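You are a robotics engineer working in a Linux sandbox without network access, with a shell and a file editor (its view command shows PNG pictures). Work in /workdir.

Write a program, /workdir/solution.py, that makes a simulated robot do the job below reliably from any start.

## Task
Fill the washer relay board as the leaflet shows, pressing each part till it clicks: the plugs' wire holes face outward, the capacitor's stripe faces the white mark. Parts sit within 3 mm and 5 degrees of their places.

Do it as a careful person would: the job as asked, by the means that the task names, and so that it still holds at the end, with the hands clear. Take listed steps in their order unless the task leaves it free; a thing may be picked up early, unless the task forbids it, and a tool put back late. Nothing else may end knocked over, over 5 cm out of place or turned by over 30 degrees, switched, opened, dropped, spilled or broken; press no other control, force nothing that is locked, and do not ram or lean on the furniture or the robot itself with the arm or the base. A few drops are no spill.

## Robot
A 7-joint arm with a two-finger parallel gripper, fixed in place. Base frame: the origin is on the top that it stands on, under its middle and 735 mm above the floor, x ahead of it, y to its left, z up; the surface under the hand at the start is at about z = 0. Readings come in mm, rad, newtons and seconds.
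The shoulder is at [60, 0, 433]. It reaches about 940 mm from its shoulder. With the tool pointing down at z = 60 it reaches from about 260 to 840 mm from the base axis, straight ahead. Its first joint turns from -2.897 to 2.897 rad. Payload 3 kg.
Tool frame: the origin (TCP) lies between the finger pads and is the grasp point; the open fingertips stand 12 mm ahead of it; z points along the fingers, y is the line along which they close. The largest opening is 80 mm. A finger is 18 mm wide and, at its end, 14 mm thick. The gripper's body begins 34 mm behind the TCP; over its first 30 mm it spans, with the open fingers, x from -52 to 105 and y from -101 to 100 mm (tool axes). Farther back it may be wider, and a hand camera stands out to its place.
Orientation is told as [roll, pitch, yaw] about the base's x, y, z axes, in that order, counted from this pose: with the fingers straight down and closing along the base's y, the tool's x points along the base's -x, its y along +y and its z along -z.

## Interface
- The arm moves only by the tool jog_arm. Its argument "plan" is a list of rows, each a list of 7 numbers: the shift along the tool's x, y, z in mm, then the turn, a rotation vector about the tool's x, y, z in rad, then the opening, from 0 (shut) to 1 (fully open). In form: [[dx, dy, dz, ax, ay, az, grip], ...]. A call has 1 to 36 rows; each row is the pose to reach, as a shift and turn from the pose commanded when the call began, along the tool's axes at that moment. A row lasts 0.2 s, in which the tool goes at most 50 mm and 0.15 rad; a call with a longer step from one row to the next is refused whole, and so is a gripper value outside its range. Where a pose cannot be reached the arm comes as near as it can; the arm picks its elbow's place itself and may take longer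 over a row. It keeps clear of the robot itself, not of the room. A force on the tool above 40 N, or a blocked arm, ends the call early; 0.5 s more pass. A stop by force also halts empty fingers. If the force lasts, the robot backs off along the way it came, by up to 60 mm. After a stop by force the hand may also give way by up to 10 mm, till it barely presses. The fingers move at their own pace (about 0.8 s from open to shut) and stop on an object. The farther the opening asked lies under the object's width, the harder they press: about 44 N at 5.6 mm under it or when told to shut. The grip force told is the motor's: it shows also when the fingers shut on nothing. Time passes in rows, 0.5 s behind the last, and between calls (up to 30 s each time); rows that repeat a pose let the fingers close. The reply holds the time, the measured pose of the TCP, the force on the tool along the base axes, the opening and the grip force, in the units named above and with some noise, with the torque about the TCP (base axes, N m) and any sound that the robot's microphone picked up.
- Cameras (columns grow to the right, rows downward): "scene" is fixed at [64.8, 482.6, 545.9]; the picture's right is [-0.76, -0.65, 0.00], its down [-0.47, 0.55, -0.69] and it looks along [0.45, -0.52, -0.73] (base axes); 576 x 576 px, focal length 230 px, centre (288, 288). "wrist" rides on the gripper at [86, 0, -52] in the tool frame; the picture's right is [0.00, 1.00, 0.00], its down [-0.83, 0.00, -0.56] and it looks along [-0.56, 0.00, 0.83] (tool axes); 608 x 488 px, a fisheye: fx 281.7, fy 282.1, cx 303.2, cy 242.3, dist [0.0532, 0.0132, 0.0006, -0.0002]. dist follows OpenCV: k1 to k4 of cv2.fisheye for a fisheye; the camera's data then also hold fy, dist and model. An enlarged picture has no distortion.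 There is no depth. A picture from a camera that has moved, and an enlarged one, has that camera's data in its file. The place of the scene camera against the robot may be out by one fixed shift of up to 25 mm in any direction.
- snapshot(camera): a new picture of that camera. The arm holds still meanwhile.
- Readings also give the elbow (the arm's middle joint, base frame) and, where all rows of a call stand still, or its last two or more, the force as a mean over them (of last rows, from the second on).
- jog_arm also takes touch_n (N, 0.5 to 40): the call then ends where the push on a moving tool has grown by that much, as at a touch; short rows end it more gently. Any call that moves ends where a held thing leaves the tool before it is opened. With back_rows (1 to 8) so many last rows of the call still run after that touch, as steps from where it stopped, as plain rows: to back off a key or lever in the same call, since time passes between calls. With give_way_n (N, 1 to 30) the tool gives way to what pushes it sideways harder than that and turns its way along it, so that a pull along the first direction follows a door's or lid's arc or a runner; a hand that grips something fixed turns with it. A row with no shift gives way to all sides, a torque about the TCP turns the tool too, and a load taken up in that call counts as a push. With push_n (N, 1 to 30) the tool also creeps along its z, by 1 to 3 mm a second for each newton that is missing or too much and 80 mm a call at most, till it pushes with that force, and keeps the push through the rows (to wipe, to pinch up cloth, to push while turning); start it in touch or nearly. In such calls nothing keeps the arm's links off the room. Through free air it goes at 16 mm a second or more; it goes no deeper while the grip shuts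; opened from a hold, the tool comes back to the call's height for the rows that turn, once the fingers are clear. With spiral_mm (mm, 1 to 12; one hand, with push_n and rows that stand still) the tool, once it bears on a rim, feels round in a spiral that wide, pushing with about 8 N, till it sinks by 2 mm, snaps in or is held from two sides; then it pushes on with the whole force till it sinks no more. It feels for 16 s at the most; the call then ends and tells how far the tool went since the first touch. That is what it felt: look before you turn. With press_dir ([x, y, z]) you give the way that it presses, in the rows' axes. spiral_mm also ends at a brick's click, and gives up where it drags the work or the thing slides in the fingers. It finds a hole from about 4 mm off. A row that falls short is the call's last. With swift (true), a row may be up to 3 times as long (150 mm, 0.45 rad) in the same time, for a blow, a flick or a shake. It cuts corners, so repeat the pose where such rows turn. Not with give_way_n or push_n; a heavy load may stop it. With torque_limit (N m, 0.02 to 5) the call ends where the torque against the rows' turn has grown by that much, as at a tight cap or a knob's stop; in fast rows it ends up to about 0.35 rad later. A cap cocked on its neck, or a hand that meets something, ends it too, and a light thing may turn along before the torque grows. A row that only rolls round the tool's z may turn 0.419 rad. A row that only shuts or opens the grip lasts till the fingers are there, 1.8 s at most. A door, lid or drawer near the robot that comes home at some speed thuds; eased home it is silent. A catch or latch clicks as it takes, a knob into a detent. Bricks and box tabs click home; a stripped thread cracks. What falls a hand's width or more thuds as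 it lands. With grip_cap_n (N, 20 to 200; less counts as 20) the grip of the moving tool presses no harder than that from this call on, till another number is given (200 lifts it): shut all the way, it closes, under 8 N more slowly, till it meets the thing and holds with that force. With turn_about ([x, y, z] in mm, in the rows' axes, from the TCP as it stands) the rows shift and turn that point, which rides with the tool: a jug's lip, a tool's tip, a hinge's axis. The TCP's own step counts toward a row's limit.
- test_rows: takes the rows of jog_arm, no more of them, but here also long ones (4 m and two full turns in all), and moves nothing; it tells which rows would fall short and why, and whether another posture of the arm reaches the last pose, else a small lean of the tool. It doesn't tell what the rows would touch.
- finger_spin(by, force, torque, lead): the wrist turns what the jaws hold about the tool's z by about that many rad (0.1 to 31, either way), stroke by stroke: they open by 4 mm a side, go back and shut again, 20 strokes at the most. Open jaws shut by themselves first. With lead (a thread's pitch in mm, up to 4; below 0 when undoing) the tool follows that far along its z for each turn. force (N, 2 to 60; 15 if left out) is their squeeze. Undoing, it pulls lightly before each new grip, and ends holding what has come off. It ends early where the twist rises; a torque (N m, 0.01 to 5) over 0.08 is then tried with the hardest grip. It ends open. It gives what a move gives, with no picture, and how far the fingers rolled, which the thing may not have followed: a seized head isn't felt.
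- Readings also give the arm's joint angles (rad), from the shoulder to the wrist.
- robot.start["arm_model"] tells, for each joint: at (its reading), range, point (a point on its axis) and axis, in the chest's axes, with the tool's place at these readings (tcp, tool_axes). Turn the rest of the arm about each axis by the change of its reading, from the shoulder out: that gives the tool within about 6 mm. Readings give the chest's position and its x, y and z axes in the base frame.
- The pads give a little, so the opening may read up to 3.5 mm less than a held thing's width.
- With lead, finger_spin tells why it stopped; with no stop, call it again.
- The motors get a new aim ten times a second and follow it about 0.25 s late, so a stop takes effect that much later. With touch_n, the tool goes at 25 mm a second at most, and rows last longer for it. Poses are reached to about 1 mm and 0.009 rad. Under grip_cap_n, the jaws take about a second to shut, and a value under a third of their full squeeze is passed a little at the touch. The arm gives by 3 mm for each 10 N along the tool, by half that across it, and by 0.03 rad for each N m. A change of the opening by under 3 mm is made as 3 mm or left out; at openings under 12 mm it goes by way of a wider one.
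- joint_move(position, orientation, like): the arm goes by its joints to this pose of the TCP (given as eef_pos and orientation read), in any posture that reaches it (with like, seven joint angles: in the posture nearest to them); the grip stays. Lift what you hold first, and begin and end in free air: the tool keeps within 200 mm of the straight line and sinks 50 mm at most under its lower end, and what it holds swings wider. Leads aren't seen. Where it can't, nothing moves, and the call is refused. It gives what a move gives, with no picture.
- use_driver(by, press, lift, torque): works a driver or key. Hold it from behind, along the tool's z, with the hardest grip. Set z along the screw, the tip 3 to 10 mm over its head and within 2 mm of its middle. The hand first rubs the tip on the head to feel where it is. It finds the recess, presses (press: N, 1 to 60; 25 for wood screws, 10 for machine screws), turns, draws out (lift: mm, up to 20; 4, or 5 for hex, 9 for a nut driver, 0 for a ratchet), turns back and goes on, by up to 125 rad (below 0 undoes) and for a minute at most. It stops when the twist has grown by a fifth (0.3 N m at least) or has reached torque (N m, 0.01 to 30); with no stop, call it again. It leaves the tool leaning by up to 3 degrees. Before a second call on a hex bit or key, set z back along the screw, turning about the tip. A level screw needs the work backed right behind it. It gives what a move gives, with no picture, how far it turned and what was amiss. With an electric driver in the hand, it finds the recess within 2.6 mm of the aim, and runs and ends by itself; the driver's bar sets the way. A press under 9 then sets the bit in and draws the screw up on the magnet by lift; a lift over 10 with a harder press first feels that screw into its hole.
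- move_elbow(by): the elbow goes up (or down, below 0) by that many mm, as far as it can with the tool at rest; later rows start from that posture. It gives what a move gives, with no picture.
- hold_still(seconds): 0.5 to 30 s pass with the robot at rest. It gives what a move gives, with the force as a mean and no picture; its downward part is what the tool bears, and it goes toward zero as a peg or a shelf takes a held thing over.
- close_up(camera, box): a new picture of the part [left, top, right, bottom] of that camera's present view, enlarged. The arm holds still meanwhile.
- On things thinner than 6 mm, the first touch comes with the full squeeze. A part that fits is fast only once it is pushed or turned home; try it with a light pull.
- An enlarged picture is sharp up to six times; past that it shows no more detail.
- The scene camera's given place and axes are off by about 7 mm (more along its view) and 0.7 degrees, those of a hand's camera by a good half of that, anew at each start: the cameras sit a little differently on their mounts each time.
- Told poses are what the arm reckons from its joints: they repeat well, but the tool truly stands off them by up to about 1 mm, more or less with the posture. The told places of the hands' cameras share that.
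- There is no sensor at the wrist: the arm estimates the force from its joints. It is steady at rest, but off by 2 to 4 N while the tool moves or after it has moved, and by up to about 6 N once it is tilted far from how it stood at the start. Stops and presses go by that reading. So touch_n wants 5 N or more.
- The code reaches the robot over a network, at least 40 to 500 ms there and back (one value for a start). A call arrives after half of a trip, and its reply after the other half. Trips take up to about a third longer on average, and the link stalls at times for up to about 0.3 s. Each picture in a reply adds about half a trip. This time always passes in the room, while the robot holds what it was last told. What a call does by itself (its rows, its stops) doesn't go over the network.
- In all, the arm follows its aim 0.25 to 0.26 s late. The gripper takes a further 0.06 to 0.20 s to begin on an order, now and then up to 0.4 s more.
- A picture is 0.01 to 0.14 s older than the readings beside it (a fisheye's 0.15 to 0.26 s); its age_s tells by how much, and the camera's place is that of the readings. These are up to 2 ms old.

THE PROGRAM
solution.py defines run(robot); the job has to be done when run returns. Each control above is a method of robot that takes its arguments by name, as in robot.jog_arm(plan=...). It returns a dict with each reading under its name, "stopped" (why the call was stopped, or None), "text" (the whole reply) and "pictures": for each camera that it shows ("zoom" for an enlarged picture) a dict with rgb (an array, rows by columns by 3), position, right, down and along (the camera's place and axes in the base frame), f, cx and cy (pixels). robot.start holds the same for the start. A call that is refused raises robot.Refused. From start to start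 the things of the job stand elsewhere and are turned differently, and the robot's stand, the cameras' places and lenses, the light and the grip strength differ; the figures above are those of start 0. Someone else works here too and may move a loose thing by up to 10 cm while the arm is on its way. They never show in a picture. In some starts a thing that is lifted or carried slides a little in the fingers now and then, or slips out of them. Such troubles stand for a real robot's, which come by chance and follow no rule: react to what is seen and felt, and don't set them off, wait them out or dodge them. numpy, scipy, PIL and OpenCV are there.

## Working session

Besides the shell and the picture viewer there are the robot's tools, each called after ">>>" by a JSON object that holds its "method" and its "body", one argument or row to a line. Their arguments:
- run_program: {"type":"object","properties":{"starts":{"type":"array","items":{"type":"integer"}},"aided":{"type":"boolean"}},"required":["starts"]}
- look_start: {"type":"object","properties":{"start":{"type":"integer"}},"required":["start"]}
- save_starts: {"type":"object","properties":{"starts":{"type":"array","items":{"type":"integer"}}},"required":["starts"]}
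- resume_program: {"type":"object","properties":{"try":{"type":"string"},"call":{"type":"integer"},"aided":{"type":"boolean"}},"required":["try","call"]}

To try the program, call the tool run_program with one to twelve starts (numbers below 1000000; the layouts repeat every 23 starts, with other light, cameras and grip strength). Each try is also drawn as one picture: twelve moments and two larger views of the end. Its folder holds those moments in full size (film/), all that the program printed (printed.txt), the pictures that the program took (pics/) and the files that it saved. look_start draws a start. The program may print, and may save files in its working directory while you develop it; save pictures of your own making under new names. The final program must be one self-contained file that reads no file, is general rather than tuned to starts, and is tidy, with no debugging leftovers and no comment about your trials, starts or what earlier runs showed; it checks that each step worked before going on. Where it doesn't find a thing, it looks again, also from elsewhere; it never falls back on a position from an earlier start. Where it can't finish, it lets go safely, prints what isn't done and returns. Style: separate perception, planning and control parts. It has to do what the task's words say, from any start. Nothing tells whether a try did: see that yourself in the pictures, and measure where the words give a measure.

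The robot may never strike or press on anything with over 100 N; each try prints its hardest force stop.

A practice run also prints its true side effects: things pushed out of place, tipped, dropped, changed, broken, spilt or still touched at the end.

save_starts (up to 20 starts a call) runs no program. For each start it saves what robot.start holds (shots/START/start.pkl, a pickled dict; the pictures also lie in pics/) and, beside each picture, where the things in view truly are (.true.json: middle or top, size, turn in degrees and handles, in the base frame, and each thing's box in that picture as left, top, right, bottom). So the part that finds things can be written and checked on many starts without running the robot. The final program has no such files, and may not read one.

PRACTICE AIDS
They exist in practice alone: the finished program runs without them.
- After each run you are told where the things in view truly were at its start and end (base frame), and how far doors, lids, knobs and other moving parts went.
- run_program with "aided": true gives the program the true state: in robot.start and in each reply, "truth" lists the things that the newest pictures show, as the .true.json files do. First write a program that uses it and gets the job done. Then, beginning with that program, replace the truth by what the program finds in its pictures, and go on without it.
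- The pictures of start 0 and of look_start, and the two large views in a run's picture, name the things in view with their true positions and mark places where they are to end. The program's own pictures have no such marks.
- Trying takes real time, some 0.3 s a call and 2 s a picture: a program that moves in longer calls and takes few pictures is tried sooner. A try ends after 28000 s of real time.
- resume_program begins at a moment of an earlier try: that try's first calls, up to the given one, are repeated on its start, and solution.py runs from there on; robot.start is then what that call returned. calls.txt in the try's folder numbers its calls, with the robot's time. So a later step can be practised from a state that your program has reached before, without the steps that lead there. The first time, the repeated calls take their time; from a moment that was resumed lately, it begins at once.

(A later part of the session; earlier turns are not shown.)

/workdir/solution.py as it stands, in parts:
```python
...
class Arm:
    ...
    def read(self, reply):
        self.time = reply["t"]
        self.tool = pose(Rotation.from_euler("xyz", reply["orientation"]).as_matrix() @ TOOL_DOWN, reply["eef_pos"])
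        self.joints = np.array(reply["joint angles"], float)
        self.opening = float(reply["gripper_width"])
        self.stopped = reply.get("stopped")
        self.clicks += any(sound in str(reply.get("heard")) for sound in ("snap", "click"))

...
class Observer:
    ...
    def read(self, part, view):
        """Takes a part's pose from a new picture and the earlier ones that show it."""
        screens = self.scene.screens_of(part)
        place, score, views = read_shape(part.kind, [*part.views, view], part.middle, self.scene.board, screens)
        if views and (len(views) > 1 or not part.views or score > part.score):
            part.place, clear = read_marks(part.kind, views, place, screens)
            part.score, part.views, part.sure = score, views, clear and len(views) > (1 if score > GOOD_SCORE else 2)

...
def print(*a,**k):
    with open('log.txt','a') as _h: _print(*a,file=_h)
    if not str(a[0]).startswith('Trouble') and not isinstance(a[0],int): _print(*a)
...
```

```bash
cd /workdir && cat src/u_observer.py src/g_marks.py
```

```text
# ======================================================================================
# Control: going to look
# ======================================================================================

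ABOVE_THE_BENCH = Space([Box.spanning((-1200, -1200, 0), (1200, 1200, 280))])
OVERVIEWS = np.array([(270, 0, 0), (330, 260, 0), (330, -260, 0), (180, 400, 0), (180, -400, 0)], float)
BOARD_SIDES = [(-90, 65), (190, 55), (-10, 55), (90, 80)]
STATIONS = np.array([(-290, -20, 0), (290, -20, 0)], float)
MORE_STATIONS = np.array([(0, 60, 0), (-280, 190, 0), (280, 190, 0), (-470, -90, 0), (470, -90, 0), (-260, -240, 0),
                          (260, -240, 0), (0, 290, 0), (-460, 280, 0), (460, 280, 0)], float)
LEAST_AGREEMENT, MOST_LOOKS = 0.45, 5


class Observer:
    """Takes the pictures, and keeps the scene true to them."""

    def __init__(self, arm):
        self.arm, self.scene = arm, None
        self.wide_views, self.scans, self.sightings, self.rejected, self.last_seen = [], [], [], [], []

    def go_look(self, space, point, sights, **options):
        """Goes to one of some sights. Tells whether that could be done."""
        for _ in range(3):
            self.arm.get_clear(space)
            way = plan_look(space, self.arm.joints, self.arm.opening, point, sights, **options)
            if way is None:
                break
            try:
                self.arm.follow(way)
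                return True
            except Blocked as trouble:
                space.mishaps.append(trouble.tool)
        return False

    def survey(self):
        """Finds the board and the things round it, and sights the parts."""
        self.arm.rise(max(390 - self.arm.tool[2, 3], 0))
        board = self.find_board()
        for point in apply(board, [(250, 130, 0), (-250, 130, 0)]):
            if self.go_look(ABOVE_THE_BENCH, point, overhead_sights(520)):
                self.wide_views.append(self.arm.snapshot())
        self.map_bench(board)
        views, boards = self.view_board(BOARD_SIDES, 18)
        if len(views) < 2:
            raise Blocked("the board could not be measured")
        self.arm.lens.error, board = calibrate(views, boards)
        self.arm.lens.balance = colour_balance(views, board)
        self.map_bench(board)
        for point in apply(board, STATIONS):
            if self.go_look(self.scene.space(), point, overhead_sights(380)):
                self.wide_views.append(self.arm.snapshot())
                self.scan(point, 0.3)
        self.map_heaps()

    def find_board(self):
        """The board's rough pose, seen from high above."""
        sights = [Sight(swing * DEG, np.pi / 2, 520, abs(swing) / 20) for swing in (0, -30, 30)]
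        for point in OVERVIEWS:
            if self.go_look(ABOVE_THE_BENCH, point, sights):
                board = self.recognise_board(point, 480)
                if board is not None:
                    return board
        raise Blocked("the board was not found")

    def recognise_board(self, point, reach):
        """The board's rough pose, if it is seen from here within reach of a point."""
        self.wide_views.append(self.arm.snapshot())
        for guess in spot_board(self.wide_views[-1], point, reach):
            view = self.arm.close_up(guess[:3, 3], 150)
            board, agreement = fit_board(view, guess, self.scene.fitted_boxes(guess) if self.scene else ())
            if agreement > LEAST_AGREEMENT:
                if not self.scene:
                    self.arm.lens.balance = colour_balance([view], board)
                return level(view, board)
        return None

    def map_bench(self, board):
        leaflet = find_leaflet(self.wide_views, board)
        furniture = [UNSEEN_LEAFLET.placed(board)] if leaflet is None else leaflet_boxes(leaflet)
        self.scene = Scene(board, furniture, Heaps(self.wide_views, board, furniture))

    def map_heaps(self):
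        """Looks from the side at each heap that lies near the fixture, and maps the heaps anew."""
        scene = self.scene
        for edge in scene.heaps.nearest_points:
            point = edge + unit(edge - scene.board[:3, 3]) * 20 + Z * 70
            near = PLATE.placed(scene.board).distance(edge) < 110
            if near and self.go_look(scene.space(), point, profile_sights(scene.board)):
                self.wide_views.append(self.arm.snapshot())
        scene.heaps = Heaps(self.wide_views, scene.board, scene.furniture[:-len(FENCE)])

    def view_board(self, sides, reach):
        """Pictures of the board from some sides, and its pose in each of those that show it well."""
        scene, views, boards = self.scene, [], []
        middle = apply(scene.board, Z * SOCKET_TOP)
        targets = apply(scene.board, [(socket.x, socket.y, SOCKET_TOP) for socket in SOCKETS])
        space = Space([box.grown(reach) for box in scene.boxes()], scene.heaps, -reach, scene.mishaps)
        for side in sides:
            if self.go_look(space, middle, board_sights(scene.board, *side), targets=targets):
                view = self.arm.close_up(middle, 125 + max(reach - 20, 0))
                screens = scene.screens(middle, within=160)
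                board, agreement = fit_board(view, scene.board, screens, reach, reach / 5 * DEG)
                if agreement > LEAST_AGREEMENT:
                    views.append(view)
                    boards.append(board)
        return views, boards

    def measure_board(self):
        """Finds the board again after it may have moved. Parts on the plate go along with it."""
        scene = self.scene
        for side in BOARD_SIDES[:3]:
            views, boards = self.view_board([side], 24)
            if views:
                return scene.move_board(level(views[0], boards[0]))
        middle = scene.board[:3, 3]
        if self.go_look(scene.space(), middle, overhead_sights(430)):
            board = self.recognise_board(middle, 170)
            if board is not None:
                return scene.move_board(board)
        raise Blocked("the board was not found again")

    def scan(self, point, weakest, on_board=False):
        """Notes what could be a missing part among the things that are seen from here round a point."""
        scene, view, near = self.scene, self.arm.close_up(point, 240), []
        self.scans.append((point, view))
        for spot in find_spots(view, scene.board, point, 235, scene.furniture):
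            ruled_out = [part.kind for part in self.rejected if np.linalg.norm((part.middle - spot.point)[:2]) < 12]
            kinds = [kind for kind in spot.kinds if kind in scene.missing() and kind not in ruled_out]
            over_board = FRAME.placed(scene.board).distance(spot.point) < 4
            if (spot.strength < weakest or not kinds or over_board > on_board or scene.has_part_at(spot.point, 17)
                    or not scene.is_open_ground(spot.point)):
                continue
            around = spot.point + grid((-24, 24), (-24, 24), [0])
            covering = [view for view in near if view.covers(view.pixels(around)).all()]
            views = covering[:1] or [self.arm.close_up(spot.point, 45)]
            near += views
            for kind in kinds:
                place, score = locate(kind, views, spot.point, 13, scene.board, scene.screens(spot.point))
                if score > LEAST_SCORE:
                    self.sightings.append(Part(kind, place, score=score - 0.15 * over_board))

    def adopt(self, candidates):
        """Moves the first candidates for the missing parts into the scene, and gives them."""
        scene, adopted = self.scene, []
        for part in list(candidates):
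            if part.kind in scene.missing() and scene.has_room_for(part):
                candidates.remove(part)
                scene.parts.append(part)
                adopted.append(part)
        return adopted

    def take_up_sightings(self):
        """Checks the likeliest sightings of missing parts from near by, and keeps those that prove true."""
        self.sightings.sort(key=lambda part: -part.score)
        while self.adopt(self.sightings):
            self.inspect_all()
            self.sightings = [part for part in self.sightings if not any(
                other.kind is part.kind and gap(other.place, part.place)[0] < 12 for other in self.rejected)]
        self.sightings = []

    def search(self):
        """Looks for the missing parts: where they were last seen, then from more and more other places.

        If that fails, the likeliest of the things that didn't prove true are taken for them.
        """
        scene = self.scene
        stations = apply(scene.board, STATIONS)
        for point in [*self.last_seen[::-1], *stations, *apply(scene.home, MORE_STATIONS), *self.last_seen, *stations]:
            if not scene.missing():
                break
            before = [view for place, view in self.scans[-12:] if np.linalg.norm(place - point) < 60]
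            if self.go_look(scene.space(), point, overhead_sights(380, before)):
                self.scan(point, 0.1, on_board=bool(self.last_seen) or len(before) > 1)
                self.take_up_sightings()
        doubtful = [part for part in self.rejected if part.views]
        for part in self.adopt(sorted(doubtful, key=lambda part: -weight_of(part.score, part.views))):
            part.known = True
        self.last_seen, self.rejected = [], []

    def lose(self, part):
        """Takes a part out of the scene that isn't plainly where it was thought to be, or isn't one."""
        self.scene.parts.remove(part)
        if part.known:
            self.last_seen.append(part.middle * (1, 1, 0))
        if part.views or not part.known:
            self.rejected.append(part)

    def inspect_all(self):
        waiting = [part for part in self.scene.loose() if not part.seen]
        while waiting:
            part = min(waiting, key=lambda part: np.linalg.norm(part.middle - self.arm.tool[:3, 3]))
            waiting.remove(part)
            self.inspect(part)

    def inspect(self, part):
        """Looks at a part from near by till it is clear how it lies, or that it isn't there."""
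        scene = self.scene
        while (not part.sure and len(part.looks) < MOST_LOOKS
               and len(part.looks) - len(part.views) < 2 + bool(part.views)):
            if not self.go_look(scene.space(), part.middle, part_sights(part), targets=part.skin[::5],
                                screens=[*scene.screens_of(part), scene.heaps, *scene.furniture]):
                break
            view = self.arm.close_up(part.middle, 36)
            part.looks.append(unit(part.middle - view.eye))
            self.read(part, view)
            if not part.known and len(part.views) > 1 and self.is_another_kind(part):
                part.views = []
                break
            part.known |= len(part.views) > 1 and part.score > GOOD_SCORE
            part.sure &= part.known
        part.seen = True
        part.known |= bool(part.views) and part.score > PLAIN_SCORE
        part.sure |= part.last_moved > 0 and len(part.views) > 3
        if not part.known or part.looks and (not part.views or part.score < FAIR_SCORE):
            self.lose(part)

    def read(self, part, view):
        """Takes a part's pose from a new picture and the earlier ones that show it."""
        screens = self.scene.screens_of(part)
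        place, score, views = read_shape(part.kind, [*part.views, view], part.middle, self.scene.board, screens)
        if views and (len(views) > 1 or not part.views or score > part.score):
            part.place, clear = read_marks(part.kind, views, place, screens)
            part.score, part.views, part.sure = score, views, clear and len(views) > (1 if score > GOOD_SCORE else 2)

    def is_another_kind(self, part):
        screens = self.scene.screens_of(part)
        return part.score < PLAIN_SCORE and any(
            locate(kind, part.views[-2:], part.middle, 12 if kind is HEAT_SINK else 5, self.scene.board, screens)[1]
            > part.score + 0.04 for kind in rivals(part.kind))

    def confirm(self, part):
        """Takes a last look at a part from above it, and tells whether it still lies as it did, as far as can be seen.

        A part that failed this once and was then found again is trusted.
        """
        view, screens = self.arm.close_up(part.middle, 32), self.scene.screens_of(part)
        if view.shows(part.skin, screens).mean() < 0.4:
            return True
        place, score = relocate(part.kind, view, part.place, 4, screens)
        distance, angle = gap(place, part.place)
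        if score > LEAST_SCORE and distance < 4 and angle < 7 * DEG:
            part.place = place
        elif not part.unconfirmed:
            part.unconfirmed = True
            part.doubt()
            return False
        part.unconfirmed = False
        return True

    def measure_held(self, kind, held):
        """The pose in the tool's frame of the part between the fingers."""
        view = self.arm.close_up(apply(self.arm.tool, held[:3, 3]), 27)
        view.opening = width_of(kind, held) + 2 * HAND_BLUR + 0.4
        found, score = locate_held(kind, view, held)
        held = found if score > LEAST_SCORE else held
        if kind is CAPACITOR and (view.tool @ held)[2, 2] > 0.9:
            held = inverse(view.tool) @ align_vents([view], view.tool @ held)
        return held

    def measure_socket(self, socket, load):
        """The pose of the board as it is seen from above one of its sockets."""
        scene = self.scene
        middle = apply(scene.board, (socket.x, socket.y, SOCKET_TOP))
        view = self.arm.close_up(middle, 85)
        board, agreement = fit_board(view, scene.board, scene.screens(middle, within=250) + load, 4, 0)
        if agreement < LEAST_AGREEMENT:
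            raise Blocked(f"socket {socket.name} isn't where it was")
        return board

    def finds_seated(self, part, socket):
        """Looks at a part anew, and tells whether it sits in a socket the right way round."""
        part.doubt()
        self.inspect(part)
        distance, angle = gap(part.place, nearest_seat(self.scene.board, socket, part.place))
        return part in self.scene.parts and part.sure and distance < 2 and angle < 5 * DEG


# ======================================================================================
# Perception: which way round a part lies
# ======================================================================================

CAN_TOP = CAPACITOR.half[2] + 0.7


@dataclass
class Mark:
    """A patch on a part's face, and how much it differs from its border on a logarithmic scale."""
    inside: np.ndarray
    border: np.ndarray
    normal: np.ndarray
    contrast: float


def oblong(face, middle, length, width, contrast, rise=0.0):
    """A rectangular mark on a face, which is a pose with its z pointing out of the part."""
    inside = grid(spaced(-length / 2, length / 2, 0.35), spaced(-width / 2, width / 2, 0.35), [rise])
    border = Wire.drawn(rectangle(length + 2, width + 2), 0, 0.7).points
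    return Mark(apply(face, inside + (*middle, 0)), apply(face, border + (*middle, 0)), face[:3, 2], contrast)


def disc(face, diameter, border, contrast):
    inside = np.concatenate([Wire.drawn(circle(diameter * share), 0, 1).points for share in (0.45, 0.75)])
    return Mark(apply(face, inside), apply(face, Wire.drawn(circle(border), 0, 1).points), face[:3, 2], contrast)


@functools.lru_cache(maxsize=None)
def part_marks(kind):
    """The print, screws, wire holes and pins that tell a part's faces apart."""
    top, front = pose(None, Z * kind.half[2]), pose(turn(X * np.pi / 2), -Y * kind.half[1])
    bottom = pose(turn(X * np.pi), -Z * kind.half[2])
    if kind is TRANSFORMER:
        return [oblong(top, (0, y), 13, 3, 0.12) for y in (-3, 3)]
    if kind is HEATER_RELAY:
        return [oblong(top, (0, y), 9, 2.8, 0.15) for y in (-2.6, 2.6)]
    if kind is FUSE:
        return [oblong(top, (0, y), 9, 2.6, 0.2) for y in (-2.2, 2.2)]
    if kind is CUBE_RELAY:
        return ([oblong(top, (0, y), 9, 2.8, 0.2) for y in (-3, 3)]
                + [oblong(bottom, pin, 2, 2, 0.3, 1.0) for pin in grid((-5.9, 5.9), (-4.6, 4.6))])
    if kind is CAPACITOR:
        return [disc(top, 13, 15.5, 0.25)]
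    if kind is BUZZER:
        return [disc(top, 9.5, 13, 0.5)]
    if kind is HEAT_SINK:
        return []
    poles = round((kind.size[0] - 3) / 5)
    places = (np.arange(poles) - (poles - 1) / 2) * 5.08
    return [oblong(front, (x, 1.8), 2.4, 4, 0.3) for x in places] + [oblong(top, (x, 0), 2.6, 2.6, 0.2) for x in places]


@functools.lru_cache(maxsize=None)
def symmetries(kind):
    """The turns after which a part's body has about the same shape as before."""
    if kind.round:
        return [np.eye(4), pose(turn(X * np.pi))]
    if kind is HEAT_SINK:
        return [np.eye(4)]
    turns = np.round(Rotation.create_group("O").as_matrix())
    return [pose(rotation) for rotation in turns if np.allclose(np.abs(rotation) @ kind.size, kind.size, atol=1)]


def mark_contrast(view, mark, place, screens):
    """How much a mark's patch differs from its border in a picture, and how well it can be seen, from 0 to 1."""
    inside, border = apply(place, mark.inside), apply(place, mark.border)
    middle = inside.mean(0)
    facing = (place[:3, :3] @ mark.normal) @ unit(view.eye - middle)
    if facing < 0.2 or view.shows(np.concatenate([inside[::7], border[::3]]), screens).mean() < 0.9:
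        return 0.0, 0.0
    within, around = (sample(view.layer("tones"), view.pixels(points)) for points in (inside, border))
    within, around = (np.linalg.norm(tones - np.median(around, 0), axis=1) for tones in (within, around))
    clearness = ramp(facing, 0.2, 0.45) * ramp(facing * view.scale(middle), 0.3, 1.5)
    return within.mean() - np.percentile(around, 30), clearness


def mark_evidence(view, mark, place, screens):
    """How strongly a picture speaks for a mark, or below zero against it."""
    contrast, clearness = mark_contrast(view, mark, place, screens)
    return clearness * (np.clip(contrast / mark.contrast, 0, 1) - 0.45)


def orient(kind, views, place, screens=()):
    """Turns the pose of a part's shape so that its marks agree with the pictures.

    Gives the pose, and by how much it beats those with another top and those with another front.
    """
    marks = part_marks(kind)
    poses = [place @ symmetry for symmetry in symmetries(kind)]
    merits = np.array([sum(mark_evidence(view, mark, option, screens) for view in views for mark in marks)
                       for option in poses])
    best = poses[merits.argmax()]

    def lead(axis):
        others = [merit for merit, other in zip(merits, poses) if other[:3, axis] @ best[:3, axis] < 0.5]
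        return merits.max() - max(others, default=-9)

    return best, lead(2), (lead(1) if kind.keyed and not kind.round else 9)


def align_vents(views, place):
    """Turns a standing capacitor's pose by the least that puts its axes along the cross on its top."""
    top = ground_points(place, 5.2, 5.2, 0.2, CAN_TOP)
    fourfold = 0j
    for view in views:
        tones = cv2.GaussianBlur(sample(view.layer("tones"), view.pixels(top))[..., 1], (0, 0), 1.5)
        down, across = np.gradient(tones)
        slopes = (across + 1j * down)[(np.linalg.norm(top - top.mean((0, 1)), axis=-1) < 4.8) & view.shows(top)]
        fourfold += np.sum(slopes ** 4 / (np.abs(slopes) ** 2 + 1e-9))
    return place @ flat_pose(0, 0, np.angle(fourfold) / 4)


def face_stripe(views, place, screens=()):
    """Turns a standing capacitor's pose about its axis till the stripe looks along -y. Also gives how clear that is."""
    def arc(radii, angles, heights):
        radius, angle, height = grid(radii, np.array(angles) * DEG, heights).T
        return np.column_stack([radius * np.sin(angle), -radius * np.cos(angle), height])

    within, beside = np.arange(-14, 15, 4), (-44, -39, -34, 34, 39, 44)
    marks = [Mark(arc((7.4, 7.9, 8.4), within, [CAN_TOP]), arc((7.6, 8.2), beside, [CAN_TOP - 0.8]), Z, 0.7),
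             Mark(arc([9], within, (0, 5, 10)), arc([9], beside, (0, 5, 10)), -Y, 0.5)]
    poses = [align_vents(views, place) @ flat_pose(0, 0, quarter * np.pi / 2) for quarter in range(4)]
    merits = np.zeros(4)
    for (index, option), view, mark in itertools.product(enumerate(poses), views, marks):
        contrast, clearness = mark_contrast(view, mark, option, screens)
        blue = sample(view.layer("blue"), view.pixels(apply(option, mark.inside))).mean()
        merits[index] += clearness * (min(contrast / mark.contrast, 1) * (1 - blue) - 0.45)
    return poses[merits.argmax()], np.diff(np.sort(merits))[-1]


def rivals(kind):
    """The other kinds that a kind could be mistaken for."""
    return [other for other in KINDS if other is not kind
            and (other.colour == kind.colour or not {kind.colour, other.colour} & set(HUES))]


def weight_of(score, views):
    """How much a reading counts: one from several pictures more than one from a single picture."""
    return score + 0.25 * min(len(views), 2)


def read_shape(kind, views, seed, board, screens):
    """The pose of a part's shape near a seed point, its score, and those of the pictures that show it there."""
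    readings = []
    for effort in (1, 4):
        place, score = locate(kind, views[-3:], seed, 7, board, screens, effort)
        shown = [view for view in views if shows_part(view, kind, place, board, screens)]
        if 0 < len(shown) < len(views):
            place, score = locate(kind, shown[-3:], place[:3, 3], 5, board, screens)
        readings.append((place, score, shown if score > LEAST_SCORE else []))
        if score > GOOD_SCORE and len(shown) > 1 or len(views) == 1:
            break
    return max(readings, key=lambda reading: weight_of(*reading[1:]))


def read_marks(kind, views, place, screens):
    """The pose of a part whose shape is located, and whether the pictures leave no doubt which way round it lies."""
    place, top, front = orient(kind, views, place, screens)
    if kind is WHITE_PLUG and len(views) > 1:
        place, _ = refine_part(kind, views[-3:], place, (1, 1, 0.6, 0.004, 0.004, 0.05), screens)
    if kind is CAPACITOR and place[2, 2] > 0.9:
        place, front = face_stripe(views, place, screens)
    return place, top > 0.3 and (front > 0.3 or place[2, 2] < 0.9)
```

```bash
cd /workdir && head -40 src/a_geometry.py && cat src/c_job.py && ./build.sh && awk 'length>120' solution.py; python3 -m pyflakes solution.py 2>&1 | head; python3 - <<'E'
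import ast,re
s=open('/workdir/solution.py').read(); t=ast.parse(s)
names=set()
for n in ast.walk(t):
    if isinstance(n,(ast.FunctionDef,ast.ClassDef)): names.add(n.name)
for n in t.body:
    if isinstance(n,ast.Assign):
        for x in ast.walk(n.targets[0]):
            if isinstance(x,ast.Name): names.add(x.id)
    if isinstance(n,(ast.Import,ast.ImportFrom)):
        for a in n.names: names.add(a.asname or a.name)
print([n for n in names if len(re.findall(r'\b'+n+r'\b',s))<2])
E
grep -n '#' solution.py | grep -v '====' ; grep -n 'print(\|open(' solution.py
```

```text
"""Fills the washer relay board: finds the parts, stands them up and presses them into their sockets.

Lengths are in mm, angles in rad, forces in N. A pose is a 4 x 4 matrix in the base frame.
"""
import functools
import heapq
import itertools
from dataclasses import dataclass, field

import cv2
import numpy as np
from scipy import ndimage, optimize
from scipy.spatial.transform import Rotation

# ======================================================================================
# Geometry
# ======================================================================================

X, Y, Z = np.eye(3)
DEG = np.pi / 180
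TOOL_DOWN = np.diag([-1.0, 1.0, -1.0])


def pose(rotation=None, position=(0, 0, 0)):
    matrix = np.eye(4)
    if rotation is not None:
        matrix[:3, :3] = rotation
    matrix[:3, 3] = position
    return matrix


def turn(vector):
    """The rotation matrix of a rotation vector."""
    return cv2.Rodrigues(np.asarray(vector, float))[0]


def turn_vector(rotation):
    return Rotation.from_matrix(rotation).as_rotvec()




# ======================================================================================
# The job: the parts, the board and the leaflet's steps
# ======================================================================================

@dataclass(frozen=True)
class Kind:
    """A kind of part. Its x is its long side, its z points up when it is fitted, its front looks along -y.

    A keyed part has to face the right way; the others may also be fitted turned round.
    """
    name: str
    size: tuple
    colour: str
    round: bool = False
    keyed: bool = False
    pins: float = 0.0

    @property
    def half(self):
        return np.array(self.size) / 2

    @property
    def box(self):
        """The room that the part takes, pins included, about the middle of its body."""
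        return Box.spanning(-self.half - Z * self.pins, self.half)


TRANSFORMER = Kind("transformer", (32, 27, 24), "orange", pins=2)
CAPACITOR = Kind("capacitor", (18, 18, 30), "blue", round=True, keyed=True)
HEAT_SINK = Kind("heat sink", (28, 16, 26), "metal")
HEATER_RELAY = Kind("heater relay", (28, 13, 20), "yellow", pins=2)
CUBE_RELAY = Kind("cube relay", (19, 15, 19), "black", pins=2)
BUZZER = Kind("buzzer", (16, 16, 16), "black", round=True)
FUSE = Kind("fuse carrier", (25, 11, 16), "green", pins=2)
RED_PLUG = Kind("red plug", (13, 13, 19), "red", keyed=True)
WHITE_PLUG = Kind("white plug", (18, 13, 19), "white", keyed=True)
BLUE_PLUG = Kind("blue plug", (23, 13, 19), "blue", keyed=True)


@dataclass(frozen=True)
class Socket:
    """A socket of the board. The board's x runs along its rows, its y away from the edge with the plugs."""
    name: str
    kind: Kind
    x: float
    y: float

    @property
    def seat(self):
        """The pose of the fitted part on the board: wire holes and stripe look along -y."""
        return pose(None, (self.x, self.y, SOCKET_FLOOR + self.kind.pins + self.kind.half[2]))


LEAFLET_STEPS = [
    [Socket("C1", CAPACITOR, -20, 38), Socket("T1", TRANSFORMER, -68, 36)],
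    [Socket("K4", HEATER_RELAY, 73, 38), Socket("HS", HEAT_SINK, 24, 38)],
    [Socket("K1", CUBE_RELAY, -66, -2), Socket("K2", CUBE_RELAY, -21, -2), Socket("K3", CUBE_RELAY, 24, -2)],
    [Socket("F1", FUSE, -70, -42), Socket("BZ", BUZZER, 72, -2)],
    [Socket("J3", BLUE_PLUG, 69, -42), Socket("J2", WHITE_PLUG, 20, -42), Socket("J1", RED_PLUG, -24, -42)],
]
SOCKETS = [socket for step in LEAFLET_STEPS for socket in step]
KINDS = list(dict.fromkeys(socket.kind for socket in SOCKETS))

# Heights over the bench, and the fixture in the board's axes.
BOARD_TOP, SOCKET_FLOOR, SOCKET_TOP = 20.4, 22.0, 27.0
SOCKET_WALL, SOCKET_PLAY = 2.9, 0.6
PLATE = Box.spanning((-335, -80, 0), (335, 80, 9))
PLATE_TOP = 9.0
FRAME = Box.spanning((-108.5, -68.5, 0), (108.5, 68.5, 26))
FRAME_TOP, RIM_WIDTH = 26.0, 8.0
3127 solution.py
python3.13: No module named pyflakes
['__post_init__']
16:# Geometry
132:# The robot's own shape and kinematics
164:# Balls that cover the arm: the link that carries each, its place on that link, its radius.
242:# The job: the parts, the board and the leaflet's steps
304:# Heights over the bench, and the fixture in the board's axes.
314:# Perception: pictures, and fitting wire models to them
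319:# For each colour its hue and that hue's half width in degrees, and its least saturation.
590:# Perception: the board
727:# Perception: the parts
1016:# Perception: which way round a part lies
1182:# Perception: small things that stand out from the bench
1232:# Perception: the leaflet's stand and the cloths on the bench
1355:# Planning: clearances, postures and paths
1558:# Planning: what is known of the bench, and from where to look at it
1561:# The arm keeps to the part of the bench round the fixture. These boxes fence it in, in the fixture's first axes.
1759:# Planning: grips, and where to put a part
2088:# Planning: pushing the fixture, or a part, where the hand has no room
2093:# At these distances from the stand, the hand can take a part with its narrow side to it, and turned any way.
2096:# The outline of the room that the upright hand takes over the sockets, in the board's axes.
2346:# Control: the arm, the fingers and the camera
2465:# Control: going to look
2742:# Control: taking parts, setting them down and pressing them home
2996:# The job, step by step
3000:# A picture that shows nothing of what is expected can also make a calculation fail.
3028:            print(f"Trouble: {trouble}.")
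3123:        print(f"Stopped: {trouble}.")
3127:    print("Not done: " + ", ".join(socket.name for socket in empty) if empty else "The board is filled.")
```

```bash
cd /workdir && rm -rf src_027 && cp -r src src_027 && cp solution.py solution_027.py.txt && md5sum solution.py
```

```text
bfff96fadcb16d8c0546327f0306a525  solution.py
```

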